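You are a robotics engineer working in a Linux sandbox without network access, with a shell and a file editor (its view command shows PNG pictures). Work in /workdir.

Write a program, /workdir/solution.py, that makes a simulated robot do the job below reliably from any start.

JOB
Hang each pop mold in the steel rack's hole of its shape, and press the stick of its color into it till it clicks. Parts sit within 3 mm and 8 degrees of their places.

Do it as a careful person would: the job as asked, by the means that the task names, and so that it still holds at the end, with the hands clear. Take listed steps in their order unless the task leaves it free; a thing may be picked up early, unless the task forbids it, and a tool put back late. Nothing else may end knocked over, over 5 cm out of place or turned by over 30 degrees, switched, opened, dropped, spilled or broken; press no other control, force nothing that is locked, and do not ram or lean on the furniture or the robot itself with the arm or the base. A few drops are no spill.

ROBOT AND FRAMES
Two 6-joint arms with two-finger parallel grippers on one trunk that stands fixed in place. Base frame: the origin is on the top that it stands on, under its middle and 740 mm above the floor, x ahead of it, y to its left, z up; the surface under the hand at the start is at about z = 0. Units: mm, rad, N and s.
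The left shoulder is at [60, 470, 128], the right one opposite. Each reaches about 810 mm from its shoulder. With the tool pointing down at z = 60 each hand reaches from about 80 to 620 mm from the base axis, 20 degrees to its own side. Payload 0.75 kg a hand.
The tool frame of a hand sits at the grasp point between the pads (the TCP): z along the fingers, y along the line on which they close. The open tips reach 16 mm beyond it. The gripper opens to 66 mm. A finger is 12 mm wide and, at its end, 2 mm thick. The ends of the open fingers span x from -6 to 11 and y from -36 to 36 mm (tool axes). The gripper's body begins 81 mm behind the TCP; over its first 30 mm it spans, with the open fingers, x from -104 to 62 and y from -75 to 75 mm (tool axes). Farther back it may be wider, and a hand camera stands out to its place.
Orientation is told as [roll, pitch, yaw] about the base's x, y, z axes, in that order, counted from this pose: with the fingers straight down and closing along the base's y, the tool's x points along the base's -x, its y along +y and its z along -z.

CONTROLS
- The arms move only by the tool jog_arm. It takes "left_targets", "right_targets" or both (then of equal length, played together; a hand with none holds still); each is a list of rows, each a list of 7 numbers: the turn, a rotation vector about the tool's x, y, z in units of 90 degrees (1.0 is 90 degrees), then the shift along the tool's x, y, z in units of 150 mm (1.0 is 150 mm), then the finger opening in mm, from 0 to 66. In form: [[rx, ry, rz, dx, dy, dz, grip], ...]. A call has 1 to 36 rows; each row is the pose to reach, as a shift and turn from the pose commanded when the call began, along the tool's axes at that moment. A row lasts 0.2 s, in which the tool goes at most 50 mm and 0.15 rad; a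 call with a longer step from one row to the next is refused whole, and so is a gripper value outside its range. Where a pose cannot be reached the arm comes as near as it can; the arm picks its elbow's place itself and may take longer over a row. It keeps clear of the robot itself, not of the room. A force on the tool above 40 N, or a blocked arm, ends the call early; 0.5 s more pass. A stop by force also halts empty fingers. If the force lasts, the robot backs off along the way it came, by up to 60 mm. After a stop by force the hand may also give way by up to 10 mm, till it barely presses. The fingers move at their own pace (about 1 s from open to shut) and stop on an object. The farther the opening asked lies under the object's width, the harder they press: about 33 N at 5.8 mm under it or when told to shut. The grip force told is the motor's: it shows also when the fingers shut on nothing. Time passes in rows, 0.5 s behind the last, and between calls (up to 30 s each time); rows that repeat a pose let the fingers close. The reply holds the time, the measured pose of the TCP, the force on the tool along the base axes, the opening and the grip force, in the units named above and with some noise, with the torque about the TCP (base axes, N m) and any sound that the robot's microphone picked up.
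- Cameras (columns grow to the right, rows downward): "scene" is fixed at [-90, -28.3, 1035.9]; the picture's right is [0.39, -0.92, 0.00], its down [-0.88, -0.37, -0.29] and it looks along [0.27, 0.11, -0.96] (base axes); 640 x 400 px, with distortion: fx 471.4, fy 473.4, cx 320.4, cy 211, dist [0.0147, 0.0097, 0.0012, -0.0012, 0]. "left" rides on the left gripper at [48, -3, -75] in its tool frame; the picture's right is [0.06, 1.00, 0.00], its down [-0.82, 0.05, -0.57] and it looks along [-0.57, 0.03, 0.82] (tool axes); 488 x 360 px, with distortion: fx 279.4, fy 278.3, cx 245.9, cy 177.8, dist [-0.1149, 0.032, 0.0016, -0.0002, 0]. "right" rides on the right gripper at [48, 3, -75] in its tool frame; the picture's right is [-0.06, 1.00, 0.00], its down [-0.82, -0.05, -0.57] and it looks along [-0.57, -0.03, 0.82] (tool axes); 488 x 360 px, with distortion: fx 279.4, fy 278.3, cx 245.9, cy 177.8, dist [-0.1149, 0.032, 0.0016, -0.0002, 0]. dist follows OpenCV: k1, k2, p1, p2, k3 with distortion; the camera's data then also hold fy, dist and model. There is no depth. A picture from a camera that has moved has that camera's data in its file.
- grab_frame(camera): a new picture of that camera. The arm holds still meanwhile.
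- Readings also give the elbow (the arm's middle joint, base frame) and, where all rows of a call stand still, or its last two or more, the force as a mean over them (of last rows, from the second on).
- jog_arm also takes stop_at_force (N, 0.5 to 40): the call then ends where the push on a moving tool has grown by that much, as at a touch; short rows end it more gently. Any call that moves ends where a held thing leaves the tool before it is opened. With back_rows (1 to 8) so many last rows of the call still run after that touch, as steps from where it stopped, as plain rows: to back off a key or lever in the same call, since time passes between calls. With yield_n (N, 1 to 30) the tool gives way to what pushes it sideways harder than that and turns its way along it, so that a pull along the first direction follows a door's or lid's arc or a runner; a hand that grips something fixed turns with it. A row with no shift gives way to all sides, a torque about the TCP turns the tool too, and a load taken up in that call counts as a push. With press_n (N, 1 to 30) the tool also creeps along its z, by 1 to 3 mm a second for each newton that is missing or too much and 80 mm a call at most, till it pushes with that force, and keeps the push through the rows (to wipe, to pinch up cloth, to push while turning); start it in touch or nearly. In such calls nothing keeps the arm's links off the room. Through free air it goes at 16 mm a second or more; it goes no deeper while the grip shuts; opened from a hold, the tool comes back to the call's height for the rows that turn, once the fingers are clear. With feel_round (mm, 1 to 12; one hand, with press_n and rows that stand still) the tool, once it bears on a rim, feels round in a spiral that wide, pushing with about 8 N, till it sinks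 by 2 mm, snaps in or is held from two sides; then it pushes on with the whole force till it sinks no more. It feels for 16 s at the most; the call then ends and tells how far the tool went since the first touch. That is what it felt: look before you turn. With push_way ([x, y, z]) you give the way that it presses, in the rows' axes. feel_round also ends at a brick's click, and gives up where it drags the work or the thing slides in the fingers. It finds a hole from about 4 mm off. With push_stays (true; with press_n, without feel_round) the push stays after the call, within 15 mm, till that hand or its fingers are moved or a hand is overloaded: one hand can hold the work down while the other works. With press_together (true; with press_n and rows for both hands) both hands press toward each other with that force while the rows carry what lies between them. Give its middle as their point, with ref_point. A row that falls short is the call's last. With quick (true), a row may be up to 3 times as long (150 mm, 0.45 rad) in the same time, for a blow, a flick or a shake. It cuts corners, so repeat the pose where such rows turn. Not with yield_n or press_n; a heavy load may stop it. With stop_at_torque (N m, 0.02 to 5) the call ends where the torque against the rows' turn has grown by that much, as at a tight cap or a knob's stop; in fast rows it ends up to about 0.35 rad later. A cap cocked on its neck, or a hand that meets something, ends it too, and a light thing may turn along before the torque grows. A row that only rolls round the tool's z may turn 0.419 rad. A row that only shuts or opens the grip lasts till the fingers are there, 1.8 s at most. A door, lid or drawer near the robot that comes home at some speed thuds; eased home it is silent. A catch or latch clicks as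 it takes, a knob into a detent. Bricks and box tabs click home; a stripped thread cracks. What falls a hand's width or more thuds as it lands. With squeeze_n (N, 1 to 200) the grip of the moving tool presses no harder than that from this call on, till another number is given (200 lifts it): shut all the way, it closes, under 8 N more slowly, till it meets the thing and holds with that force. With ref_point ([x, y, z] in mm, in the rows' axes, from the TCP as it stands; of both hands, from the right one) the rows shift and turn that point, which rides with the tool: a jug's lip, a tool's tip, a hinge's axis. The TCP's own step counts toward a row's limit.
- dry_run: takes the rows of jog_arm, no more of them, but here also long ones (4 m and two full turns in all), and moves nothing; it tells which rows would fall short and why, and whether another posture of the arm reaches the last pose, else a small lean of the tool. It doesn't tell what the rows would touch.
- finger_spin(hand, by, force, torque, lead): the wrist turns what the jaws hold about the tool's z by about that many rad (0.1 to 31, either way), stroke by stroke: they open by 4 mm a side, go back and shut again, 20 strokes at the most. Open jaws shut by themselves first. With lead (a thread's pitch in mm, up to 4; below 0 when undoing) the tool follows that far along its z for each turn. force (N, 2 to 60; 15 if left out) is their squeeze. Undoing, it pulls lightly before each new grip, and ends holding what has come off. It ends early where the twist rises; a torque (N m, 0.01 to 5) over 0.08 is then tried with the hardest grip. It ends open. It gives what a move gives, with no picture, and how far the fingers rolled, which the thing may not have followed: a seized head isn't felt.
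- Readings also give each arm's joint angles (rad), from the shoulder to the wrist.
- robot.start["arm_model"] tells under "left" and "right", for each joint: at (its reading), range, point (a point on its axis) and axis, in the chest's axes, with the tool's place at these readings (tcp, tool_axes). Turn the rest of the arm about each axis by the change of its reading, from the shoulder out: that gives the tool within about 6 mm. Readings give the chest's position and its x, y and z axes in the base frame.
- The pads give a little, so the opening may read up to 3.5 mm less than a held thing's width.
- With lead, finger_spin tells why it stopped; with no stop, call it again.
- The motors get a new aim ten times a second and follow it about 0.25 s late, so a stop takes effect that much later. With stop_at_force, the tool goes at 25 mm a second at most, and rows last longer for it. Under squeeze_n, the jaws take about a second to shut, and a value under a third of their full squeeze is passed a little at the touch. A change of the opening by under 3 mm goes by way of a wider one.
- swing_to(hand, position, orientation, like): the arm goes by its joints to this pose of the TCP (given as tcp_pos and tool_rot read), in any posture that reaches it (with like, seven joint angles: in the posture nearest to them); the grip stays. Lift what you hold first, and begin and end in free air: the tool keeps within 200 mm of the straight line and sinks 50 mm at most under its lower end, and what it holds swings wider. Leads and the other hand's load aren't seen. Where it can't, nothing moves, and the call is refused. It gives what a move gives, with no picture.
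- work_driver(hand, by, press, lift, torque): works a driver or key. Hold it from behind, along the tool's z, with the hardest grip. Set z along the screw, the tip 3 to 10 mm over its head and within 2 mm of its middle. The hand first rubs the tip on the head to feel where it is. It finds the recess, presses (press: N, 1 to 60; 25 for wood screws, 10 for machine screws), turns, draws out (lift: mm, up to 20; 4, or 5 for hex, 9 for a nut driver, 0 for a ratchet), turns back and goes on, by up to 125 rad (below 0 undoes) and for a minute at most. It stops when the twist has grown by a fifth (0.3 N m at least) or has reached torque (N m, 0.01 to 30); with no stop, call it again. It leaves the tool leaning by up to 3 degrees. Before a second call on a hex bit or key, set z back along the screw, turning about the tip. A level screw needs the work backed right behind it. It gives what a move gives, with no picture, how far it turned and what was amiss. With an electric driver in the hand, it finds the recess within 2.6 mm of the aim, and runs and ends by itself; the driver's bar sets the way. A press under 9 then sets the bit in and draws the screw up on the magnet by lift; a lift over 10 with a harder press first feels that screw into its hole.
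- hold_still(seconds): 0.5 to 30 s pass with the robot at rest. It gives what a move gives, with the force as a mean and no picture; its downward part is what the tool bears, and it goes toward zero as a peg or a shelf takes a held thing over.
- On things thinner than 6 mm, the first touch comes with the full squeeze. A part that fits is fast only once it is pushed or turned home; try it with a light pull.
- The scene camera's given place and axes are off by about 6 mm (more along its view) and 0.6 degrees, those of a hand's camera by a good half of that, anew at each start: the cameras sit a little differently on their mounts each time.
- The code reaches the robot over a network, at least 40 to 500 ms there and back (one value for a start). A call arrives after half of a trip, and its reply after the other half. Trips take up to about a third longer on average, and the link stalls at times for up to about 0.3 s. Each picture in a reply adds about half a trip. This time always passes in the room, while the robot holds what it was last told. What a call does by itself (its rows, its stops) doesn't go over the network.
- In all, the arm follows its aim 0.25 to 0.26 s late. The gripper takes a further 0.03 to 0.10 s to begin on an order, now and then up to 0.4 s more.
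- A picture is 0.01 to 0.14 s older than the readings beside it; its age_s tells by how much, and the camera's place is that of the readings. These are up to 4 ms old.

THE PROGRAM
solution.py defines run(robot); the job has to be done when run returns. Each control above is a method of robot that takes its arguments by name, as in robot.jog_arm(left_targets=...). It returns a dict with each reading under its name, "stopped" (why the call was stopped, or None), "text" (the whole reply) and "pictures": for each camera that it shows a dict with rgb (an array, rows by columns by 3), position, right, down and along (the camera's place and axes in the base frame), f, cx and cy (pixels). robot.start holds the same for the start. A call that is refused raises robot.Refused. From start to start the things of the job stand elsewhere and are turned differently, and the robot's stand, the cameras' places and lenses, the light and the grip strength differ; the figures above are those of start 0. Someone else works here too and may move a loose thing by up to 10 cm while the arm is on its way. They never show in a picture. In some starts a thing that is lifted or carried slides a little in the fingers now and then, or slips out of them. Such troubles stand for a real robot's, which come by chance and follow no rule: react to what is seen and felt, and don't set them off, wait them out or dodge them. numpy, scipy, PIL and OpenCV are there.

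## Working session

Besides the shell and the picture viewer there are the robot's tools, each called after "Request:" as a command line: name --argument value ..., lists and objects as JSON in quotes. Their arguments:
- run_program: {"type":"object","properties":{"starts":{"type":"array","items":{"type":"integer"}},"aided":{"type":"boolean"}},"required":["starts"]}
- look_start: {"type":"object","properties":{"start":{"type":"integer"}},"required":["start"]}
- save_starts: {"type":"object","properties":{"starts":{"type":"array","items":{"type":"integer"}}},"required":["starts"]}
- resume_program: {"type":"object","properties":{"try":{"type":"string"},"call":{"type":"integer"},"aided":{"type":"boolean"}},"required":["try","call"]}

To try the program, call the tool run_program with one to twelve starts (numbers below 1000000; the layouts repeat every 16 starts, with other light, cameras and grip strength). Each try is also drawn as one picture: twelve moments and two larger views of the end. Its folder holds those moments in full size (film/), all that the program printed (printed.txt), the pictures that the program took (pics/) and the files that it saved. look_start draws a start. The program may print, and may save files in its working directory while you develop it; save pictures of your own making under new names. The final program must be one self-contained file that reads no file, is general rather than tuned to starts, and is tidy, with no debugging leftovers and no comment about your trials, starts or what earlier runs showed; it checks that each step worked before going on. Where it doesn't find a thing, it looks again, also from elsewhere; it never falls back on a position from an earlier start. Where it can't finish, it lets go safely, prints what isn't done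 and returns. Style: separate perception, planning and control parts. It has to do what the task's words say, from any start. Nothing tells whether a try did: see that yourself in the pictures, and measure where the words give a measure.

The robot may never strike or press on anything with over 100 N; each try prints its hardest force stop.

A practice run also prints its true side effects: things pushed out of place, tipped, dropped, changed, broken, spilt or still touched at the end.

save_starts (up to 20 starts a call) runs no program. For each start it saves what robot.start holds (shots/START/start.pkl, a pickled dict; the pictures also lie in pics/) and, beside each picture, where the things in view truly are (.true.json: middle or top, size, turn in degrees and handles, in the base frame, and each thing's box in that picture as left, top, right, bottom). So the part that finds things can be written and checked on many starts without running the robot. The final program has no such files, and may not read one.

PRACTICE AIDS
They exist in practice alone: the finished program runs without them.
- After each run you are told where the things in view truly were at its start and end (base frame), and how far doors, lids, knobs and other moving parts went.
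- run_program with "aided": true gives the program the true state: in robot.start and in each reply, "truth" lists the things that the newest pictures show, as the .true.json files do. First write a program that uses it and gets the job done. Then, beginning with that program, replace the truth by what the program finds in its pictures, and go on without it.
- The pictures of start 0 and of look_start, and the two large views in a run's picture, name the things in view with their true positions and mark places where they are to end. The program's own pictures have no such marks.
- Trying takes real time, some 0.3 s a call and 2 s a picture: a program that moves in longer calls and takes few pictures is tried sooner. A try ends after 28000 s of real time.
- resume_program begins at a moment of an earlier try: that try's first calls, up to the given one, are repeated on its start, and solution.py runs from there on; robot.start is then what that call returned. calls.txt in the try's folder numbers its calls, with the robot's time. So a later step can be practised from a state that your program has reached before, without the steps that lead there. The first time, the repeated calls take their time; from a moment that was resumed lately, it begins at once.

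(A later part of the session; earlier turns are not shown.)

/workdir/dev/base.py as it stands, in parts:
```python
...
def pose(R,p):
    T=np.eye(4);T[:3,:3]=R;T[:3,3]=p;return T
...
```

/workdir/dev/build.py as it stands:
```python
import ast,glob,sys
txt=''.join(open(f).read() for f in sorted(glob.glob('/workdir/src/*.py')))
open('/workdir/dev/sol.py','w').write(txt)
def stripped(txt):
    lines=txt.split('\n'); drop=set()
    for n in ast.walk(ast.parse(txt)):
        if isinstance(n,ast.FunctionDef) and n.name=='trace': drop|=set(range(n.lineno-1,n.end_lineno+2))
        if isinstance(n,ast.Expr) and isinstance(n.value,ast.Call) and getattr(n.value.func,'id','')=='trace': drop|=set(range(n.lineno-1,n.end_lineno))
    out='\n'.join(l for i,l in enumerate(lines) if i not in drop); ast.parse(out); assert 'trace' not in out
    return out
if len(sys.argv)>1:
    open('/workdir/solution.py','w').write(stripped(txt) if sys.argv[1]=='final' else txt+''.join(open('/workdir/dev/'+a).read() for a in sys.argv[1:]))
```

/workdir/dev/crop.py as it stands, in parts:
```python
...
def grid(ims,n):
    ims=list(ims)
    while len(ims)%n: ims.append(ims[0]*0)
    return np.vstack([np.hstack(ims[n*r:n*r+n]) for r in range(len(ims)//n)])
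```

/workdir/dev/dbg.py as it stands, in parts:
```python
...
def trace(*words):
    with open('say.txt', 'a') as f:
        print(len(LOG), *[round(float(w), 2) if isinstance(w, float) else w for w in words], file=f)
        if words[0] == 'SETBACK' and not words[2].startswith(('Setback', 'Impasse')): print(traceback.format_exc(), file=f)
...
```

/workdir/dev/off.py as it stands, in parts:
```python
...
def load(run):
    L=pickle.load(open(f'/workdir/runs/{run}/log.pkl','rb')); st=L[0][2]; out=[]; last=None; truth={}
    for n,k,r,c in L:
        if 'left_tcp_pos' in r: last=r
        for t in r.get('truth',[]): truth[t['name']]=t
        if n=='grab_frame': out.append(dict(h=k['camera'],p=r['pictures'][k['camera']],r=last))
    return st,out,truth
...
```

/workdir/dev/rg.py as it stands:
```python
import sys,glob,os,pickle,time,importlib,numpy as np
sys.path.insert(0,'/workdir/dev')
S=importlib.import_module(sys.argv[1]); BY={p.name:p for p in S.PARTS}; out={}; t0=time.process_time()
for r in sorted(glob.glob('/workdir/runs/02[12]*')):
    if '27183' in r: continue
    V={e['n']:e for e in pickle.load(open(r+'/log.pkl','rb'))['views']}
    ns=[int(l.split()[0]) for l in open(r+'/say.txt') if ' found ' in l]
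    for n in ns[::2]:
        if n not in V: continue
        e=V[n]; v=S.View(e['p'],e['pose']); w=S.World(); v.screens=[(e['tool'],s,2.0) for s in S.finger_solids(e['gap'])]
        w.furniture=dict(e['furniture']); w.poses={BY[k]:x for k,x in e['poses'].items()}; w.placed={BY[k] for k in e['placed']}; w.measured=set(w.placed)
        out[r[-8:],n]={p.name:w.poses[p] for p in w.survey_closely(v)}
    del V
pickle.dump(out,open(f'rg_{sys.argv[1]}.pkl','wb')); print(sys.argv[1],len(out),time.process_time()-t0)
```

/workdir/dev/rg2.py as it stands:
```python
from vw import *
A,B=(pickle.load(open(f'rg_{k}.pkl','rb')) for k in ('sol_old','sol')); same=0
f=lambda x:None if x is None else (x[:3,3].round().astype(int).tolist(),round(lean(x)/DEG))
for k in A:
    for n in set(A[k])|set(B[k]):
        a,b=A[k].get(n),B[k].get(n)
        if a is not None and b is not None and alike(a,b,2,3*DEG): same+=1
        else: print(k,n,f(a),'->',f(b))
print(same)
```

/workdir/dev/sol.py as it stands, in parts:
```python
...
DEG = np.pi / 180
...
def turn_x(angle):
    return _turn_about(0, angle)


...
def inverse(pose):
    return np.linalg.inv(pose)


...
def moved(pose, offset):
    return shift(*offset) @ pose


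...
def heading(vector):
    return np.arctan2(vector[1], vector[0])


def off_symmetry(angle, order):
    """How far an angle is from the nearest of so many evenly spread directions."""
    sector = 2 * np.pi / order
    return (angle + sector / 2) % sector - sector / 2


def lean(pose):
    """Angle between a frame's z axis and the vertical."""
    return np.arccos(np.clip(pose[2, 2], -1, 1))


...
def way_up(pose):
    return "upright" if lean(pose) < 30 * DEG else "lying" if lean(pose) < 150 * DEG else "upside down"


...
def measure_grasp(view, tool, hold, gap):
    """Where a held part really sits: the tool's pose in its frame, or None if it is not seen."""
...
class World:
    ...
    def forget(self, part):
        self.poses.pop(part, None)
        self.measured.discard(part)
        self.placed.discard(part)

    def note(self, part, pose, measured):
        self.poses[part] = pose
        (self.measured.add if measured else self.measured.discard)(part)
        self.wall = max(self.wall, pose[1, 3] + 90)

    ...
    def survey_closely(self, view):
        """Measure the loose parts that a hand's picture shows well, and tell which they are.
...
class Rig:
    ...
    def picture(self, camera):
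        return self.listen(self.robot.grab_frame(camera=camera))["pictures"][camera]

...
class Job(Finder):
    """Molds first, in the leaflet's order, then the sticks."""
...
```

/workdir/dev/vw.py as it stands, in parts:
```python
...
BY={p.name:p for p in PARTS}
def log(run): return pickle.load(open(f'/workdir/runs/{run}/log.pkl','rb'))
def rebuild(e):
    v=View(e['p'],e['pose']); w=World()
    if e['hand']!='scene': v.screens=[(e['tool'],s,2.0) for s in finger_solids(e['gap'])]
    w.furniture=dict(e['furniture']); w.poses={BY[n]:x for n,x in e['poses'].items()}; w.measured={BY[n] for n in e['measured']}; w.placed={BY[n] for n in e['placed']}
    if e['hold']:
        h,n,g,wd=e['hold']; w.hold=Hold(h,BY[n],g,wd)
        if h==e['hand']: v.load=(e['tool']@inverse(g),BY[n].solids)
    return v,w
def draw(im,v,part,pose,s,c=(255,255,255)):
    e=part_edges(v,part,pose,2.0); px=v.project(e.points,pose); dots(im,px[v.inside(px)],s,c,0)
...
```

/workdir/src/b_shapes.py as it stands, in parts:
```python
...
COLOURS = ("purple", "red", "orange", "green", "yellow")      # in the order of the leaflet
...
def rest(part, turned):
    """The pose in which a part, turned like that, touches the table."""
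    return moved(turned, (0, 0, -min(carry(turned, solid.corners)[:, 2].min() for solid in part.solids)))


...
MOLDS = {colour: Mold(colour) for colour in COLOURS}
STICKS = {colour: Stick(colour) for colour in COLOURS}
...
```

```bash
cd /workdir/dev; (nohup python3 rg.py sol > rg.out 2>&1 &); cat > a8.py <<'E'
from vw import *
d=log('025_start3007'); V={e['n']:e for e in d['views']}; P=MOLDS['purple']; L=d['log']
for n in (50,54,65,70,102,106,122,223,389,409):
    e=V[n]; v,w=rebuild(e); t={t['name']:t for t in L[n-1][2].get('truth',[])}.get('purple pop mold')
    if e['hold']: v.load=None; pose=e['tool']@inverse(measure_grasp(v,e['tool'],w.hold,e['gap']))
    else: w.survey_closely(v); pose=w.poses[P]
    print(n,bool(e['hold']),round(off_symmetry(heading(pose[:3,0])-t['yaw']*DEG,3)/DEG,1))
E
python3 a8.py; sleep 500; cat rg.out
```

```text
50 False -57.5
54 False 1.2
65 True 1.1
70 True 1.2
102 False 0.8
106 False 0.6
122 True 1.1
223 True 1.1
389 False 0.7
409 True 0.8
sol 203 452.263199745
```

```bash
cd /workdir/dev; python3 rg2.py; python3 - <<'E'
from vw import *
A,B=(pickle.load(open(f'rg_{k}.pkl','rb')) for k in ('sol_old','sol'))
for k in A:
    for n in set(A[k])&set(B[k]):
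        r=abs(off_symmetry(heading((inverse(A[k][n])@B[k][n])[:3,0]),BY[n].symmetry))/DEG
        if r>8 and 'red mold'!=n: print(k,n,round(r),round(lean(A[k][n])/DEG))
E
```

```text
('tart2000', 569) green stick ([55, 148, 26], 112) -> ([54, 149, 25], 67)
('tart2012', 286) purple stick None -> ([223, -94, 23], 67)
('tart2013', 331) orange stick None -> ([318, -2, 24], 67)
('art69314', 394) red stick ([119, -218, 25], 117) -> None
270
('tart2006', 312) purple stick 17 61
('rt223606', 316) purple stick 17 62
```

```bash
cd /workdir/dev; cat > rg3.py <<'E'
from vw import *
import sol
ims=[]
_r=sol.refine_guesses
def spy(view,part,guesses,screens=()):
    f=_r(view,part,guesses,screens)
    if part.colour==C: print('    ',part.name,way_up(guesses[0]),len(guesses),f.pose[:3,3].round(),round(lean(f.pose)/DEG),round(f.support),round(f.quality,2),round(f.share,2))
    return f
sol.refine_guesses=spy
for run,n,C in (('021_start2000',569,'green'),('022_start2012',286,'purple'),('022_start2013',331,'orange'),('022_start69314',394,'red'),('021_start2006',312,'purple'),('022_start223606',316,'purple')):
    e={e['n']:e for e in log(run)['views']}[n]; v,w=rebuild(e); w.measured=set(w.placed)
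    print(run,n,[l.strip() for l in open(f'/workdir/runs/{run}/say.txt') if l.startswith(f'{n} found')]); seen=w.survey_closely(v); im=picture(e,1.03,False)
    for p in seen: draw(im,v,p,w.poses[p],1.03)
    ims.append(im)
cv2.imwrite('/workdir/view/a.png',grid(ims,3))
E
python3 rg3.py
```

```text
021_start2000 569 ['569 found green stick left [ 55.2 147.9  25.9] 112']
     green stick lying 4 [ 54. 149.  25.] 67 125 0.65 1.04
022_start2012 286 ['286 found purple stick right [222.5 -94.   23.2] 67']
     purple stick lying 1 [223. -94.  23.] 67 113 0.7 1.01
022_start2013 331 ['331 found red stick right [ 157.7 -140.7   25.8] 117']
     orange stick lying 1 [318.  -2.  24.] 67 35 0.76 0.47
022_start69314 394 ['394 found purple stick right [ 152.4 -169.5   27. ] 117']
     red stick lying 4 [ 119. -213.   51.] 75 41 0.55 0.44
     red stick upside down 1 [ 113. -216.   56.] 180 9 0.26 0.21
021_start2006 312 ['312 found purple stick left [176.7 119.5  22.8] 63']
     purple stick lying 4 [177. 119.  23.] 63 107 0.66 1.0
     purple stick upside down 1 [180. 133.  54.] 174 61 0.33 1.0
022_start223606 316 ['316 found purple stick left [174.9 119.3  23.6] 61']
     purple stick lying 4 [175. 119.  23.] 63 93 0.6 0.99
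     purple stick upside down 1 [179. 133.  55.] 174 57 0.32 1.03
```

View /workdir/view/a.png

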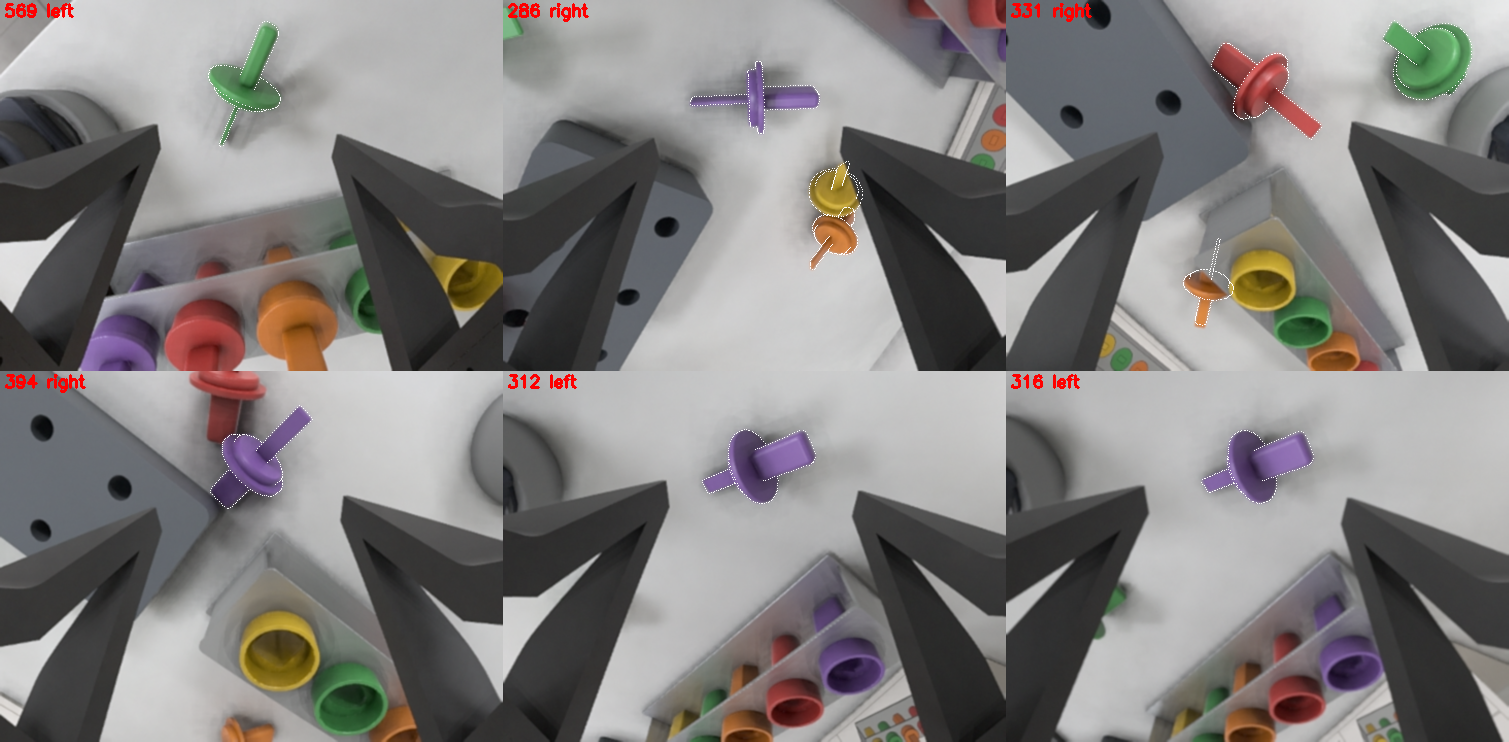

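```bash
cd /workdir; cat > dev/inj3.py <<'E'

# ---- dev only: take one mold for its stick, and believe it
_room = Job.get_to_know_room
def _mixed_up(self):
    _room(self)
    k = int(abs(self.rig.robot.start['left_tcp_pos'][0]) * 10) % 10
    if k < 5:
        c = COLOURS[k]; w = self.world; m, s = MOLDS[c], STICKS[c]
        if m in w.poses and s in w.poses:
            spot = w.poses[m][:3, 3] * (1, 1, 0); w.forget(m)
            w.note(s, moved(rest(s, turn_x(np.pi)), spot), True); trace('INJECT mix-up', c)
Job.get_to_know_room = _mixed_up
E
python3 dev/build.py dbg.py inj3.py; df -h /workdir | tail -1
```

```text
/dev/vda        252G   13G   69G  16% /
```

Request:
run_program --starts '[3000,3007,3012,3013,3014,3015,40001,40002,40003,40004,40005,40006]' --aided true

```text
start 3000: the program ran to its end; ended at 1418 s after 719 calls; force stops 0; side effects: none; picture: runs/026_start3000/film.png
truly, at the start (base frame, mm): steel mold rack middle [235.0, 100.0, 36.0], turned -90.0 degrees; red pop mold middle [371.0, 143.0, 41.0], turned -69.0 degrees; yellow pop mold middle [392.0, 317.0, 41.0], turned -94.0 degrees; green pop mold middle [209.0, 348.0, 41.0], turned 125.0 degrees; purple pop mold middle [198.0, 436.0, 41.0], turned -8.0 degrees; orange pop mold middle [226.0, 545.0, 41.0], turned 142.0 degrees; red pop stick middle [102.0, 81.0, 24.0], turned 68.0 degrees; yellow pop stick middle [210.0, -331.0, 27.0], turned -117.0 degrees; green pop stick middle [149.0, 221.0, 27.0], turned -12.0 degrees; purple pop stick middle [97.0, -318.0, 24.0], turned -3.0 degrees; orange pop stick middle [339.0, -203.0, 27.0], turned -32.0 degrees; drying block middle [245.0, -205.0, 26.0], turned -90.0 degrees
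truly, at the end (base frame, mm): steel mold rack middle [235.0, 100.0, 36.0], turned -90.0 degrees; red pop mold middle [235.0, 164.0, 49.0], turned -81.0 degrees; yellow pop mold middle [235.0, -27.0, 49.0], turned 0.0 degrees; green pop mold middle [235.0, 36.0, 49.0], turned 89.0 degrees; purple pop mold middle [235.0, 227.0, 49.0], turned -90.0 degrees; orange pop mold middle [235.0, 99.0, 49.0], turned 30.0 degrees; red pop stick middle [235.0, 164.0, 88.0], turned -90.0 degrees; yellow pop stick middle [235.0, -27.0, 88.0], turned 90.0 degrees; green pop stick middle [235.0, 36.0, 88.0], turned -90.0 degrees; purple pop stick middle [235.0, 227.0, 88.0], turned 89.0 degrees; orange pop stick middle [235.0, 99.0, 88.0], turned -91.0 degrees; drying block middle [245.0, -205.0, 26.0], turned -90.0 degrees

start 3007: the program ran to its end; ended at 1439 s after 674 calls; force stops 0; side effects: none; picture: runs/026_start3007/film.png
truly, at the start (base frame, mm): steel mold rack middle [227.0, -17.0, 36.0], turned -90.0 degrees; red pop mold middle [60.0, 255.0, 41.0], turned 83.0 degrees; yellow pop mold middle [261.0, 217.0, 41.0], turned 102.0 degrees; green pop mold middle [346.0, 325.0, 41.0], turned 56.0 degrees; purple pop mold middle [354.0, 160.0, 41.0], turned 151.0 degrees; orange pop mold middle [240.0, 511.0, 41.0], turned -119.0 degrees; red pop stick middle [430.0, -190.0, 27.0], turned 154.0 degrees; yellow pop stick middle [282.0, -465.0, 27.0], turned 106.0 degrees; green pop stick middle [410.0, -34.0, 27.0], turned 82.0 degrees; purple pop stick middle [153.0, -143.0, 27.0], turned -154.0 degrees; orange pop stick middle [456.0, -85.0, 27.0], turned 80.0 degrees; drying block middle [245.0, -305.0, 26.0], turned -90.0 degrees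; ice pop leaflet middle [599.0, -86.0, 133.0], turned -103.0 degrees
truly, at the end (base frame, mm): steel mold rack middle [227.0, -17.0, 36.0], turned -90.0 degrees; red pop mold middle [226.0, 47.0, 49.0], turned 97.0 degrees; yellow pop mold middle [227.0, -144.0, 49.0], turned -90.0 degrees; green pop mold middle [227.0, -81.0, 49.0], turned 90.0 degrees; purple pop mold middle [227.0, 110.0, 49.0], turned 150.0 degrees; orange pop mold middle [227.0, -16.0, 49.0], turned 151.0 degrees; red pop stick middle [226.0, 47.0, 88.0], turned -90.0 degrees; yellow pop stick middle [227.0, -144.0, 88.0], turned 90.0 degrees; green pop stick middle [227.0, -81.0, 88.0], turned 90.0 degrees; purple pop stick middle [227.0, 110.0, 88.0], turned 90.0 degrees; orange pop stick middle [227.0, -16.0, 88.0], turned 90.0 degrees; drying block middle [245.0, -305.0, 26.0], turned -90.0 degrees

start 3012: the program ran to its end; ended at 1346 s after 606 calls; force stops 0; side effects: none; picture: runs/026_start3012/film.png
truly, at the start (base frame, mm): steel mold rack middle [169.0, 115.0, 36.0], turned -103.0 degrees; red pop mold middle [318.0, 422.0, 41.0], turned 109.0 degrees; yellow pop mold middle [141.0, 580.0, 41.0], turned -154.0 degrees; green pop mold middle [420.0, 142.0, 41.0], turned 128.0 degrees; purple pop mold middle [310.0, 188.0, 41.0], turned -11.0 degrees; orange pop mold middle [165.0, 366.0, 41.0], turned 107.0 degrees; red pop stick middle [496.0, -302.0, 27.0], turned 28.0 degrees; yellow pop stick middle [446.0, -125.0, 27.0], turned 27.0 degrees; green pop stick middle [103.0, -237.0, 27.0], turned 148.0 degrees; purple pop stick middle [365.0, -344.0, 27.0], turned -73.0 degrees; orange pop stick middle [296.0, -252.0, 57.0], turned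 113.0 degrees; ice pop leaflet middle [611.0, 193.0, 133.0], turned -102.0 degrees; drying block middle [260.0, -189.0, 26.0], turned -84.0 degrees
truly, at the end (base frame, mm): steel mold rack middle [169.0, 115.0, 36.0], turned -103.0 degrees; yellow pop mold middle [141.0, -11.0, 49.0], turned 77.0 degrees; green pop mold middle [155.0, 52.0, 49.0], turned 76.0 degrees; red pop stick middle [183.0, 177.0, 88.0], turned -104.0 degrees; yellow pop stick middle [141.0, -11.0, 88.0], turned -103.0 degrees; green pop stick middle [155.0, 52.0, 88.0], turned -103.0 degrees; purple pop stick middle [197.0, 239.0, 88.0], turned -103.0 degrees; orange pop stick middle [169.0, 116.0, 88.0], turned 77.0 degrees; drying block middle [260.0, -189.0, 26.0], turned -84.0 degrees

start 3013: the program ran to its end; ended at 1544 s after 683 calls; force stops 0; side effects: none; picture: runs/026_start3013/film.png
truly, at the start (base frame, mm): steel mold rack middle [235.0, 28.0, 36.0], turned -86.0 degrees; red pop mold middle [93.0, -16.0, 41.0], turned -52.0 degrees; yellow pop mold middle [198.0, 319.0, 41.0], turned -101.0 degrees; green pop mold middle [223.0, 444.0, 41.0], turned -178.0 degrees; purple pop mold middle [71.0, 132.0, 41.0], turned 160.0 degrees; orange pop mold middle [365.0, 332.0, 41.0], turned -66.0 degrees; red pop stick middle [404.0, -381.0, 27.0], turned 175.0 degrees; yellow pop stick middle [420.0, -593.0, 27.0], turned -101.0 degrees; green pop stick middle [350.0, -106.0, 27.0], turned -129.0 degrees; purple pop stick middle [204.0, -389.0, 57.0], turned 99.0 degrees; orange pop stick middle [-19.0, -88.0, 27.0], turned 67.0 degrees; ice pop leaflet middle [544.0, 30.0, 133.0], turned -83.0 degrees; drying block middle [251.0,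 -338.0, 26.0], turned -70.0 degrees
truly, at the end (base frame, mm): steel mold rack middle [235.0, 28.0, 36.0], turned -86.0 degrees; red pop mold middle [231.0, 92.0, 49.0], turned -137.0 degrees; yellow pop mold middle [243.0, -99.0, 49.0], turned -86.0 degrees; green pop mold middle [239.0, -35.0, 49.0], turned -87.0 degrees; purple pop mold middle [226.0, 157.0, 49.0], turned 154.0 degrees; orange pop mold middle [234.0, 28.0, 49.0], turned -87.0 degrees; red pop stick middle [231.0, 92.0, 88.0], turned 93.0 degrees; yellow pop stick middle [243.0, -99.0, 88.0], turned 94.0 degrees; green pop stick middle [239.0, -35.0, 88.0], turned -86.0 degrees; purple pop stick middle [226.0, 157.0, 88.0], turned -87.0 degrees; orange pop stick middle [234.0, 28.0, 88.0], turned -86.0 degrees; drying block middle [251.0, -338.0, 26.0], turned -70.0 degrees

start 3014: the program ran to its end; ended at 1421 s after 661 calls; force stops 0; side effects: none; picture: runs/026_start3014/film.png
truly, at the start (base frame, mm): steel mold rack middle [302.0, -88.0, 36.0], turned -99.0 degrees; red pop mold middle [121.0, 174.0, 41.0], turned -88.0 degrees; yellow pop mold middle [270.0, 172.0, 41.0], turned -115.0 degrees; green pop mold middle [356.0, 161.0, 41.0], turned 131.0 degrees; purple pop mold middle [160.0, -97.0, 41.0], turned 68.0 degrees; orange pop mold middle [227.0, 326.0, 41.0], turned -70.0 degrees; red pop stick middle [486.0, -472.0, 27.0], turned -106.0 degrees; yellow pop stick middle [284.0, -648.0, 27.0], turned -13.0 degrees; green pop stick middle [108.0, -95.0, 27.0], turned -28.0 degrees; purple pop stick middle [105.0, -245.0, 27.0], turned -13.0 degrees; orange pop stick middle [294.0, -443.0, 57.0], turned -86.0 degrees; drying block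 middle [262.0, -446.0, 26.0], turned -86.0 degrees; pop bag carton middle [670.0, 390.0, 85.0], turned -97.0 degrees
truly, at the end (base frame, mm): steel mold rack middle [302.0, -88.0, 36.0], turned -99.0 degrees; red pop mold middle [311.0, -24.0, 49.0], turned -141.0 degrees; yellow pop mold middle [282.0, -215.0, 49.0], turned 172.0 degrees; green pop mold middle [292.0, -150.0, 49.0], turned 82.0 degrees; purple pop mold middle [322.0, 38.0, 49.0], turned 141.0 degrees; orange pop mold middle [301.0, -88.0, 49.0], turned -98.0 degrees; red pop stick middle [311.0, -24.0, 88.0], turned -98.0 degrees; yellow pop stick middle [282.0, -215.0, 88.0], turned 81.0 degrees; green pop stick middle [292.0, -150.0, 88.0], turned -98.0 degrees; purple pop stick middle [322.0, 38.0, 88.0], turned -98.0 degrees; orange pop stick middle [301.0, -88.0, 88.0], turned -100.0 degrees; drying block middle [262.0, -446.0, 26.0], turned -86.0 degrees

start 3015: the program ran to its end; ended at 1064 s after 573 calls; force stops 0; side effects: none; picture: runs/026_start3015/film.png
truly, at the start (base frame, mm): steel mold rack middle [196.0, 172.0, 36.0], turned -88.0 degrees; red pop mold middle [348.0, 154.0, 41.0], turned -117.0 degrees; yellow pop mold middle [42.0, 204.0, 41.0], turned 104.0 degrees; green pop mold middle [197.0, 461.0, 41.0], turned -169.0 degrees; purple pop mold middle [362.0, 257.0, 41.0], turned -34.0 degrees; orange pop mold middle [341.0, 393.0, 41.0], turned 164.0 degrees; red pop stick middle [151.0, -307.0, 56.0], turned 35.0 degrees; yellow pop stick middle [382.0, 52.0, 27.0], turned 22.0 degrees; green pop stick middle [407.0, 120.0, 23.0], turned -39.0 degrees; purple pop stick middle [24.0, -274.0, 27.0], turned 136.0 degrees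; orange pop stick middle [332.0, -349.0, 27.0], turned 1.0 degrees; ice pop leaflet middle [590.0, 44.0, 133.0], turned -92.0 degrees; drying block middle [195.0, -205.0, 26.0], turned -90.0 degrees
truly, at the end (base frame, mm): steel mold rack middle [196.0, 172.0, 36.0], turned -88.0 degrees; yellow pop mold middle [200.0, 44.0, 49.0], turned 93.0 degrees; green pop mold middle [199.0, 107.0, 49.0], turned 92.0 degrees; red pop stick middle [194.0, 236.0, 88.0], turned -84.0 degrees; yellow pop stick middle [200.0, 44.0, 88.0], turned -88.0 degrees; green pop stick middle [199.0, 107.0, 88.0], turned 91.0 degrees; purple pop stick middle [191.0, 299.0, 88.0], turned 92.0 degrees; orange pop stick middle [196.0, 171.0, 88.0], turned -88.0 degrees; drying block middle [195.0, -205.0, 26.0], turned -90.0 degrees; pop bag carton middle [620.0, 590.0, 85.0], turned -97.0 degrees

start 40001: the program ran to its end; ended at 1417 s after 742 calls; force stops 5, the hardest at 48 N; side effects: none; picture: runs/026_start40001/film.png
truly, at the start (base frame, mm): steel mold rack middle [236.0, 15.0, 36.0], turned 85.0 degrees; red pop mold middle [242.0, 256.0, 41.0], turned 69.0 degrees; yellow pop mold middle [261.0, 345.0, 41.0], turned 15.0 degrees; green pop mold middle [379.0, 66.0, 41.0], turned 56.0 degrees; purple pop mold middle [36.0, 290.0, 41.0], turned 43.0 degrees; orange pop mold middle [382.0, 281.0, 41.0], turned 109.0 degrees; red pop stick middle [150.0, -159.0, 27.0], turned 44.0 degrees; yellow pop stick middle [425.0, 2.0, 27.0], turned 169.0 degrees; green pop stick middle [515.0, -302.0, 27.0], turned 9.0 degrees; purple pop stick middle [414.0, -248.0, 27.0], turned 18.0 degrees; orange pop stick middle [137.0, -258.0, 57.0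], turned 62.0 degrees; ice pop leaflet middle [606.0, 131.0, 133.0], turned -82.0 degrees; drying block middle [201.0, -298.0, 26.0], turned -90.0 degrees; pop bag carton middle [670.0, 490.0, 85.0], turned -97.0 degrees
truly, at the end (base frame, mm): steel mold rack middle [236.0, 15.0, 36.0], turned 85.0 degrees; red pop mold middle [230.0, -49.0, 49.0], turned 50.0 degrees; yellow pop mold middle [247.0, 141.0, 49.0], turned -6.0 degrees; green pop mold middle [241.0, 79.0, 49.0], turned 85.0 degrees; purple pop mold middle [224.0, -112.0, 49.0], turned -155.0 degrees; orange pop mold middle [237.0, 14.0, 49.0], turned 86.0 degrees; red pop stick middle [230.0, -49.0, 88.0], turned 87.0 degrees; yellow pop stick middle [247.0, 141.0, 88.0], turned 85.0 degrees; green pop stick middle [241.0, 79.0, 88.0], turned -95.0 degrees; purple pop stick middle [224.0, -112.0, 88.0], turned -96.0 degrees; orange pop stick middle [237.0, 14.0, 88.0], turned 85.0 degrees; drying block middle [182.0, -284.0, 26.0], turned -96.0 degrees

start 40002: the program ran to its end; ended at 1293 s after 666 calls; force stops 0; side effects: none; picture: runs/026_start40002/film.png
truly, at the start (base frame, mm): steel mold rack middle [244.0, 42.0, 36.0], turned -93.0 degrees; red pop mold middle [354.0, 30.0, 41.0], turned -60.0 degrees; yellow pop mold middle [141.0, 269.0, 41.0], turned -103.0 degrees; green pop mold middle [114.0, 104.0, 41.0], turned 115.0 degrees; purple pop mold middle [282.0, 359.0, 41.0], turned -72.0 degrees; orange pop mold middle [397.0, 191.0, 41.0], turned -180.0 degrees; red pop stick middle [117.0, -218.0, 27.0], turned -67.0 degrees; yellow pop stick middle [262.0, -455.0, 27.0], turned -115.0 degrees; green pop stick middle [410.0, -313.0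, 27.0], turned -16.0 degrees; purple pop stick middle [150.0, -169.0, 27.0], turned 81.0 degrees; orange pop stick middle [388.0, -22.0, 27.0], turned 32.0 degrees; drying block middle [250.0, -266.0, 26.0], turned -92.0 degrees; ice pop leaflet middle [629.0, -52.0, 133.0], turned -91.0 degrees
truly, at the end (base frame, mm): steel mold rack middle [244.0, 42.0, 36.0], turned -93.0 degrees; yellow pop mold middle [238.0, -85.0, 49.0], turned 87.0 degrees; green pop mold middle [241.0, -22.0, 49.0], turned -94.0 degrees; red pop stick middle [247.0, 106.0, 88.0], turned -93.0 degrees; yellow pop stick middle [238.0, -85.0, 88.0], turned -93.0 degrees; green pop stick middle [241.0, -22.0, 88.0], turned -94.0 degrees; purple pop stick middle [250.0, 169.0, 88.0], turned 88.0 degrees; orange pop stick middle [244.0, 41.0, 88.0], turned -93.0 degrees; drying block middle [250.0, -266.0, 26.0], turned -92.0 degrees

start 40003: the program ran to its end; ended at 1399 s after 705 calls; force stops 0; side effects: none; picture: runs/026_start40003/film.png
truly, at the start (base frame, mm): steel mold rack middle [261.0, 98.0, 36.0], turned -85.0 degrees; red pop mold middle [142.0, 159.0, 41.0], turned 88.0 degrees; yellow pop mold middle [368.0, 556.0, 41.0], turned 77.0 degrees; green pop mold middle [245.0, 515.0, 41.0], turned 52.0 degrees; purple pop mold middle [412.0, 218.0, 41.0], turned -35.0 degrees; orange pop mold middle [273.0, 361.0, 41.0], turned -12.0 degrees; red pop stick middle [420.0, -436.0, 27.0], turned -159.0 degrees; yellow pop stick middle [383.0, -123.0, 27.0], turned 5.0 degrees; green pop stick middle [24.0, -256.0, 27.0], turned 77.0 degrees; purple pop stick middle [92.0, 13.0, 27.0], turned 20.0 degrees; orange pop stick middle [339.0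, -27.0, 27.0], turned -62.0 degrees; drying block middle [245.0, -205.0, 26.0], turned -90.0 degrees; ice pop leaflet middle [612.0, 191.0, 133.0], turned -101.0 degrees
truly, at the end (base frame, mm): steel mold rack middle [261.0, 98.0, 36.0], turned -85.0 degrees; red pop mold middle [256.0, 161.0, 49.0], turned 109.0 degrees; yellow pop mold middle [273.0, -30.0, 49.0], turned 5.0 degrees; green pop mold middle [268.0, 33.0, 49.0], turned -86.0 degrees; purple pop mold middle [251.0, 225.0, 49.0], turned -85.0 degrees; orange pop mold middle [262.0, 97.0, 49.0], turned -25.0 degrees; red pop stick middle [256.0, 161.0, 88.0], turned 96.0 degrees; yellow pop stick middle [273.0, -30.0, 88.0], turned -85.0 degrees; green pop stick middle [268.0, 33.0, 88.0], turned 95.0 degrees; purple pop stick middle [251.0, 225.0, 88.0], turned -85.0 degrees; orange pop stick middle [262.0, 97.0, 88.0], turned -85.0 degrees; drying block middle [245.0, -205.0, 26.0], turned -90.0 degrees

start 40004: the program ran to its end; ended at 1337 s after 599 calls; force stops 0; side effects: none; picture: runs/026_start40004/film.png
truly, at the start (base frame, mm): steel mold rack middle [169.0, 115.0, 36.0], turned -103.0 degrees; red pop mold middle [318.0, 422.0, 41.0], turned 109.0 degrees; yellow pop mold middle [141.0, 580.0, 41.0], turned -154.0 degrees; green pop mold middle [420.0, 142.0, 41.0], turned 128.0 degrees; purple pop mold middle [310.0, 188.0, 41.0], turned -11.0 degrees; orange pop mold middle [165.0, 366.0, 41.0], turned 107.0 degrees; red pop stick middle [496.0, -302.0, 27.0], turned 28.0 degrees; yellow pop stick middle [446.0, -125.0, 27.0], turned 27.0 degrees; green pop stick middle [103.0, -237.0, 27.0], turned 148.0 degrees; purple pop stick middle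 [365.0, -344.0, 27.0], turned -73.0 degrees; orange pop stick middle [296.0, -252.0, 57.0], turned 113.0 degrees; ice pop leaflet middle [611.0, 193.0, 133.0], turned -102.0 degrees; drying block middle [260.0, -189.0, 26.0], turned -84.0 degrees
truly, at the end (base frame, mm): steel mold rack middle [169.0, 115.0, 36.0], turned -103.0 degrees; red pop mold middle [182.0, 177.0, 49.0], turned 48.0 degrees; yellow pop mold middle [140.0, -10.0, 49.0], turned 78.0 degrees; green pop mold middle [154.0, 52.0, 49.0], turned 77.0 degrees; purple pop mold middle [197.0, 239.0, 49.0], turned 17.0 degrees; orange pop mold middle [169.0, 116.0, 49.0], turned 77.0 degrees; red pop stick middle [182.0, 177.0, 88.0], turned -101.0 degrees; yellow pop stick middle [140.0, -10.0, 88.0], turned -103.0 degrees; green pop stick middle [154.0, 52.0, 88.0], turned 78.0 degrees; purple pop stick middle [197.0, 239.0, 88.0], turned 77.0 degrees; orange pop stick middle [169.0, 116.0, 88.0], turned 77.0 degrees; drying block middle [260.0, -189.0, 26.0], turned -84.0 degrees

start 40005: the program ran to its end; ended at 1278 s after 681 calls; force stops 0; side effects: none; picture: runs/026_start40005/film.png
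truly, at the start (base frame, mm): steel mold rack middle [235.0, 28.0, 36.0], turned -86.0 degrees; red pop mold middle [93.0, -16.0, 41.0], turned -52.0 degrees; yellow pop mold middle [198.0, 319.0, 41.0], turned -101.0 degrees; green pop mold middle [223.0, 444.0, 41.0], turned -178.0 degrees; purple pop mold middle [71.0, 132.0, 41.0], turned 160.0 degrees; orange pop mold middle [365.0, 332.0, 41.0], turned -66.0 degrees; red pop stick middle [404.0, -381.0, 27.0], turned 175.0 degrees; yellow pop stick middle [420.0, -593.0, 27.0], turned -101.0 degrees; green pop stick middle [350.0, -105.0, 27.0], turned -129.0 degrees; orange pop stick middle [-19.0, -88.0, 27.0], turned 67.0 degrees; ice pop leaflet middle [544.0, 30.0, 133.0], turned -83.0 degrees; drying block middle [251.0, -338.0, 26.0], turned -70.0 degrees
truly, at the end (base frame, mm): steel mold rack middle [235.0, 28.0, 36.0], turned -86.0 degrees; red pop mold middle [230.0, 92.0, 49.0], turned -143.0 degrees; yellow pop mold middle [243.0, -100.0, 49.0], turned 94.0 degrees; green pop mold middle [240.0, -36.0, 49.0], turned -87.0 degrees; purple pop mold middle [226.0, 157.0, 49.0], turned 154.0 degrees; orange pop mold middle [235.0, 29.0, 49.0], turned -86.0 degrees; red pop stick middle [230.0, 92.0, 88.0], turned 95.0 degrees; yellow pop stick middle [243.0, -100.0, 88.0], turned 94.0 degrees; green pop stick middle [240.0, -36.0, 88.0], turned -86.0 degrees; purple pop stick middle [226.0, 157.0, 88.0], turned -87.0 degrees; orange pop stick middle [235.0, 29.0, 88.0], turned -86.0 degrees; drying block middle [251.0, -338.0, 26.0], turned -70.0 degrees

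start 40006: the program ran to its end; ended at 1516 s after 698 calls; force stops 0; side effects: none; picture: runs/026_start40006/film.png
truly, at the start (base frame, mm): steel mold rack middle [302.0, -88.0, 36.0], turned -99.0 degrees; red pop mold middle [121.0, 174.0, 41.0], turned -88.0 degrees; yellow pop mold middle [270.0, 172.0, 41.0], turned -115.0 degrees; green pop mold middle [356.0, 161.0, 41.0], turned 131.0 degrees; purple pop mold middle [160.0, -97.0, 41.0], turned 68.0 degrees; orange pop mold middle [227.0, 326.0, 41.0], turned -70.0 degrees; red pop stick middle [485.0, -473.0, 27.0], turned -106.0 degrees; yellow pop stick middle [284.0, -648.0, 27.0], turned -13.0 degrees; green pop stick middle [108.0, -95.0, 27.0], turned -28.0 degrees; purple pop stick middle [105.0, -245.0, 27.0], turned -13.0 degrees; orange pop stick middle [294.0, -443.0, 57.0], turned -86.0 degrees; drying block middle [262.0, -446.0, 26.0], turned -86.0 degrees; pop bag carton middle [670.0, 390.0, 85.0], turned -97.0 degrees; ice pop leaflet middle [581.0, -127.0, 133.0], turned -83.0 degrees
truly, at the end (base frame, mm): steel mold rack middle [302.0, -88.0, 36.0], turned -99.0 degrees; red pop mold middle [312.0, -24.0, 49.0], turned -139.0 degrees; yellow pop mold middle [283.0, -214.0, 49.0], turned 172.0 degrees; green pop mold middle [292.0, -151.0, 49.0], turned 82.0 degrees; purple pop mold middle [322.0, 38.0, 49.0], turned 143.0 degrees; orange pop mold middle [302.0, -89.0, 49.0], turned 22.0 degrees; red pop stick middle [312.0, -24.0, 88.0], turned -99.0 degrees; yellow pop stick middle [283.0, -214.0, 88.0], turned 82.0 degrees; green pop stick middle [292.0, -151.0, 88.0], turned -98.0 degrees; purple pop stick middle [322.0, 38.0, 88.0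], turned -99.0 degrees; orange pop stick middle [302.0, -89.0, 88.0], turned -98.0 degrees; drying block middle [262.0, -446.0, 26.0], turned -86.0 degrees
```

```bash
cd /workdir; for r in runs/026_*; do echo "== $r"; grep -h -E "SETBACK|REACH|lay down|not found|INJECT|not seated|stopped in" $r/say.txt | cut -c1-210; done
```

```text
== runs/026_start3000
246 HEARD/STOP None stopped in row 13 (right hand): the held thing left the tool; the commanded pose is now the measured one
246 SETBACK purple stick Setback('the right arm was stopped: stopped in row 13 (right hand): the held thing left the tool; the commanded pose is now the measured one')
250 SETBACK None Setback('the purple stick is not in the fingers')
== runs/026_start3007
== runs/026_start3012
== runs/026_start3013
57 not found purple mold [ 195.1 -373.8  134. ]
183 not found green stick [228.5 460.8  25.8]
515 HEARD/STOP snap stopped in row 7 (right hand): it sank and bears again, or is held from two sides; the commanded pose is now the measured one
515   press 13 True [-0.5 -0.9 -0.6] [1.3, 7.7, 4.8] snap stopped in row 7 (right hand): it sank and bears again, or is held from two sides; the commanded pose is now the measured one
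587 HEARD/STOP snap stopped in row 7 (right hand): it sank and bears again, or is held from two sides; the commanded pose is now the measured one
587   press 13 True [-2.3 -1.1 -1.3] [-1.7, -1.6, -1.2] snap stopped in row 7 (right hand): it sank and bears again, or is held from two sides; the commanded pose is now the measured one
== runs/026_start3014
51 INJECT mix-up orange
136 not found orange mold [ 292.4 -438.6   82. ]
147 SETBACK orange mold Setback('the orange mold is no longer in front of the fingers')
== runs/026_start3015
== runs/026_start40001
369 HEARD/STOP None stopped in row 4 (right hand): the force on the tool passed its limit at 48 N (the readings are from after the stop); the commanded pose is now the measured one
369 SETBACK red stick Setback('the right arm was stopped: stopped in row 4 (right hand): the force on the tool passed its limit at 48 N (the readings are from after the stop); the commanded pose is now the meas
436 not found orange stick [ 130.4 -252.    60.1]
459 HEARD/STOP None stopped in row 4 (right hand): the force on the tool passed its limit at 47 N (the readings are from after the stop); the commanded pose is now the measured one
459 SETBACK orange stick Setback('the right arm was stopped: stopped in row 4 (right hand): the force on the tool passed its limit at 47 N (the readings are from after the stop); the commanded pose is now the m
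467 HEARD/STOP None stopped in row 4 (right hand): the force on the tool passed its limit at 45 N (the readings are from after the stop); the commanded pose is now the measured one
467 SETBACK orange stick Setback('the right arm was stopped: stopped in row 4 (right hand): the force on the tool passed its limit at 45 N (the readings are from after the stop); the commanded pose is now the m
475 HEARD/STOP None stopped in row 4 (right hand): the force on the tool passed its limit at 40 N (the readings are from after the stop); the commanded pose is now the measured one
475 SETBACK orange stick Setback('the right arm was stopped: stopped in row 4 (right hand): the force on the tool passed its limit at 40 N (the readings are from after the stop); the commanded pose is now the m
483 HEARD/STOP None stopped in row 5 (right hand): the force on the tool passed its limit at 45 N (the readings are from after the stop); the commanded pose is now the measured one
483 SETBACK orange stick Setback('the right arm was stopped: stopped in row 5 (right hand): the force on the tool passed its limit at 45 N (the readings are from after the stop); the commanded pose is now the m
489 SETBACK orange stick Setback('the orange stick has slid in the fingers')
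492 lay down orange stick [  70.  -135.    34.4]
== runs/026_start40002
57 not found purple mold [ 150.8 -166.8   82. ]
== runs/026_start40003
56 INJECT mix-up yellow
70 not found purple stick [427.7 223.4  25.8]
376 SETBACK red stick Setback('the red stick has slid in the fingers')
== runs/026_start40004
== runs/026_start40005
54 INJECT mix-up purple
170 not found green stick [233.7 465.3  25.8]
376 SETBACK orange stick Setback('there is no free path for the right arm')
386 SETBACK orange stick Setback('there is no free path for the right arm')
396 SETBACK orange stick Setback('there is no free path for the right arm')
406 SETBACK orange stick Setback('there is no free path for the right arm')
== runs/026_start40006
487 SETBACK orange stick Setback('the orange stick has turned')
527 HEARD/STOP snap stopped in row 7 (right hand): it sank and bears again, or is held from two sides; the commanded pose is now the measured one
527   press 13 True [-0.1 -2.5  0.7] [2.4, 3.3, 4.6] snap stopped in row 7 (right hand): it sank and bears again, or is held from two sides; the commanded pose is now the measured one
```

```bash
cd /workdir; awk '$1>=350 && $1<=530' runs/026_start40001/say.txt | grep -v HEARD | cut -c1-150; grep room runs/026_start40001/say.txt | cut -c1-200; awk '$1>=360 && $1<=440' runs/026_start40005/say.txt | cut -c1-190
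```

```text
351   last look [-1.1  0.1  6.8  0.2 -0.8 -0.6]
357     adv 0.84 [1.1 0.7 1.3] 1.51
360     adv -1.16 [ 0.1  0.6 -0.7] 0.66
362   gripped 21.0
364   hold 21.0 [-0.1  1.2  0.6 -1.3  0.  -1.8]
365 put red stick [ 235.  -330.    23.9] False
367   hold 21.0 [-0.  -0.2  0.2  0.1  0.1 -0.1]
369 SETBACK red stick Setback('the right arm was stopped: stopped in row 4 (right hand): the force on the tool passed its limit at 48 N (the readings 
372   hold 21.0 [ 0.1 -4.5 -1.1  1.2  0.1 -0.8]
373 put red stick [ 265.  -375.    23.9] False
375   hold 21.0 [-0.1  0.3  0.4 -0.1 -0.2  0.1]
378     adv 2.59 [-0.  -0.8  0.5] 0.76
381     adv -1.83 [-0.4  0.6 -0.3] 0.97
383     adv 2.93 [ 2.7 -2.1  2.7] 4.36
388 found red stick [ 265.3 -376.8   23.7] 63
390 pick red stick right slant 43 tilt 20 21.6 to [230.  -49.5  90.9] 0 True
393   last look [-0.   0.8 -0.3  0.6 -0.3  2.1]
398     adv 0.02 [0.7 0.9 1. ] 1.27
400     adv -0.36 [0.6 0.3 0.2] 0.93
402   gripped 21.2
404   hold 21.2 [ 0.2 -2.  -0.1  1.6  0.1 -0.2]
405 put red stick [230.  -49.5  90.9] True
408   home seen True [229.2 -50.4  91.2]
410   hold 21.1 [-0.3  0.6  0.1 -0.3 -0.   0.4]
414     adv -0.69 [-0.7 -0.2 -0.5] 0.87
415     adv 0.8 [0.1 0.9 0.8] 1.02
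417     adv -1.37 [ 0.5  0.3 -0.7] 0.89
424     adv 1.53 [-0.5 -0.5  0.3] 0.79
425   pre-press [-0.1  0.6  1.6] [-0.1, 0.0, -0.3]
426   press 8 False [ 0.1  1.7 -1.2] [-0.9, 1.3, 12.0] snap None
427   eased [ 0.   1.4 -1.2] [-0.1, 0.0, 4.2]
432 seated red stick [1.  0.5 0.1 2.3]
436 not found orange stick [ 130.4 -252.    60.1]
440 found orange stick [ -13.5 -182.4   26.9] 116
442 pick orange stick right slant 20 tilt 96 21.6 to [ 130.  -240.    23.9] 63 False
444   last look [ 0.4  0.2 -2.   0.2  1.1  0.1]
448     adv 0.14 [-1.1  0.  -0.1] 1.17
449     adv -0.42 [ 0.5  0.1 -0.3] 0.58
451   gripped 20.9
453   hold 20.9 [-0.   0.8  0.3  0.   0.  -1.3]
454 put orange stick [ 130.  -240.    23.9] False
457   hold 20.9 [ 0.   0.2 -0.1  0.3  0.1 -0.3]
459 SETBACK orange stick Setback('the right arm was stopped: stopped in row 4 (right hand): the force on the tool passed its limit at 47 N (the readin
462   hold 21.1 [ 0.  -1.4 -0.2  1.1  0.  -1.6]
463 put orange stick [ 130.  -240.    23.9] False
465   hold 21.1 [-0.   0.1  0.  -0.  -0.  -0. ]
467 SETBACK orange stick Setback('the right arm was stopped: stopped in row 4 (right hand): the force on the tool passed its limit at 45 N (the readin
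470   hold 21.1 [ 0.   5.9 -0.   0.3 -0.  -4.8]
471 put orange stick [ 130.  -240.    23.9] False
473   hold 21.1 [ 0.  0. -0.  0.  0. -0.]
475 SETBACK orange stick Setback('the right arm was stopped: stopped in row 4 (right hand): the force on the tool passed its limit at 40 N (the readin
478   hold 18.0 [ 0.   5.   0.4  0.2 -0.3 -7.1]
479 put orange stick [ 130.  -240.    23.9] False
481   hold 18.0 [-0.   2.  -0.1  0.6 -0.  -0.5]
483 SETBACK orange stick Setback('the right arm was stopped: stopped in row 5 (right hand): the force on the tool passed its limit at 45 N (the readin
486   hold 16.2 None
487 put orange stick [ 130.  -240.    23.9] False
489   hold 16.2 [ 1.2 43.1  2.2 -5.9 -1.3 -3.3]
489 SETBACK orange stick Setback('the orange stick has slid in the fingers')
492   hold 16.2 [ -2.  -25.5  -2.6   2.6   0.6  -3.6]
492 lay down orange stick [  70.  -135.    34.4]
496     adv 0.99 [-1.1  0.3  0.9] 1.25
498     adv 0.01 [0.1 0.3 0.1] 0.55
501     adv 0.78 [-0.6  0.1  0.6] 0.8
506 found orange stick [  70.4 -136.5   24.1] 63
508 pick orange stick right slant 3 tilt 60 21.6 to [ 310.  -300.    23.9] 63 False
510   last look [-0.1 -0.1  3.2 -0.2 -0.6  0.5]
514     adv -1.26 [ 0.3  0.8 -1.2] 1.04
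516     adv 0.76 [-0.4  0.8 -0. ] 0.8
518   gripped 21.6
520   hold 21.5 [-2.  -1.   1.1  0.1 -0.3  0.8]
521 put orange stick [ 340.  -345.    23.9] False
524   hold 21.5 [ 0.1  0.2  0.2  0.   0.  -0.1]
527     adv 0.94 [1.3 0.6 0.8] 1.48
529     adv -1.69 [-0.5  0.4 -1.6] 0.97
54 room {'rack': array([235.7,  13.8]), 'leaflet': array([505. ,  96.2]), 'carton': array([661.8, 486.6])} [16.2 -2.6  0. ] {'purple mold': (array([ 37. , 289.4,  82. ]), 0), 'purple stick': (array([ 
360   eased [-0.2  0.2 -2.2] [-1.4, 3.4, 1.0]
365 seated red stick [1.  1.1 0.1 7.6]
368 found orange stick [-19.  -86.7  25.7] 117
372 dry right hand would fall short: row 15, 16, 18, 19 (row 15: the arm would meet the robot's body; short by 4.0 mm and 0.0 rad; no clear posture reaches the last pose from her
374 dry right hand would fall short: row 15, 16 (row 15: the arm would meet the robot's body; short by 3.0 mm and 0.0 rad; another posture of the arm reaches the last pose)
376 pick orange stick right slant 45 tilt 72 21.6 to [  85.  -195.    23.9] 63 False
376 SETBACK orange stick Setback('there is no free path for the right arm')
378 found orange stick [-19.  -86.5  25.6] 117
382 dry right hand would fall short: row 16, 18, 19 (row 16: the arm would meet the robot's body; short by 27.0 mm and 0.0 rad; no clear posture reaches the last pose from here)
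384 dry right hand would fall short: row 16 (row 16: the arm would meet the robot's body; short by 27.0 mm and 0.0 rad; another posture of the arm reaches the last pose)
386 pick orange stick right slant 45 tilt 72 21.6 to [  85.  -195.    23.9] 63 False
386 SETBACK orange stick Setback('there is no free path for the right arm')
388 found orange stick [-19.  -86.4  25.1] 117
392 dry right hand would fall short: row 15, 16, 17, 18, 19 (row 15: the arm would meet the robot's body; short by 6.0 mm and 0.0 rad; no clear posture reaches the last pose from
394 dry right hand would fall short: row 15, 16, 18 (row 15: the arm would meet the robot's body; short by 4.0 mm and 0.0 rad; no clear posture reaches the last pose from here; i
396 pick orange stick right slant 45 tilt 72 21.6 to [  85.  -195.    23.9] 63 False
396 SETBACK orange stick Setback('there is no free path for the right arm')
398 found orange stick [-18.9 -86.6  25.3] 117
402 dry right hand would fall short: row 15, 16, 17, 18, 19 (row 15: the arm would meet the robot's body; short by 5.0 mm and 0.0 rad; no clear posture reaches the last pose from
404 dry right hand would fall short: row 15, 16, 18 (row 15: the arm would meet the robot's body; short by 3.0 mm and 0.0 rad; no clear posture reaches the last pose from here; i
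406 pick orange stick right slant 45 tilt 72 21.6 to [  85.  -195.    23.9] 63 False
406 SETBACK orange stick Setback('there is no free path for the right arm')
408 found orange stick [-19.  -86.6  25.1] 117
412 dry right hand would fall short: row 16, 17, 18, 19, 20, 21 (row 16: the arm would meet the robot's body; short by 20.0 mm and 0.0 rad; no clear posture reaches the last pose
414 dry right hand would fall short: row 16, 17, 18, 19, 20, 21 (row 16: the arm would meet the robot's body; short by 19.0 mm and 0.0 rad; no clear posture reaches the last pose
421 pick orange stick right slant 15 tilt 132 11.8 to [  85.  -195.    25.8] 116 False
424   last look [-0.3  0.2 -1.1  0.1 -0.4 -0.3]
428     adv 0.83 [ 0.4 -0.4  0.7] 0.71
430     adv -0.08 [ 0.5  0.  -0.3] 0.65
432   gripped 10.7
434   hold 10.7 [-0.8  1.9  0.3 -2.2  0.   0.2]
435 put orange stick [  85.  -195.    25.8] False
437   hold 10.7 [-0.2  0.1  0.6 -0.1 -0.1 -0.2]
439     adv 0.46 [0.4 0.4 0.5] 0.71
440     adv -0.2 [-1.  -0.1 -0.2] 0.93
```

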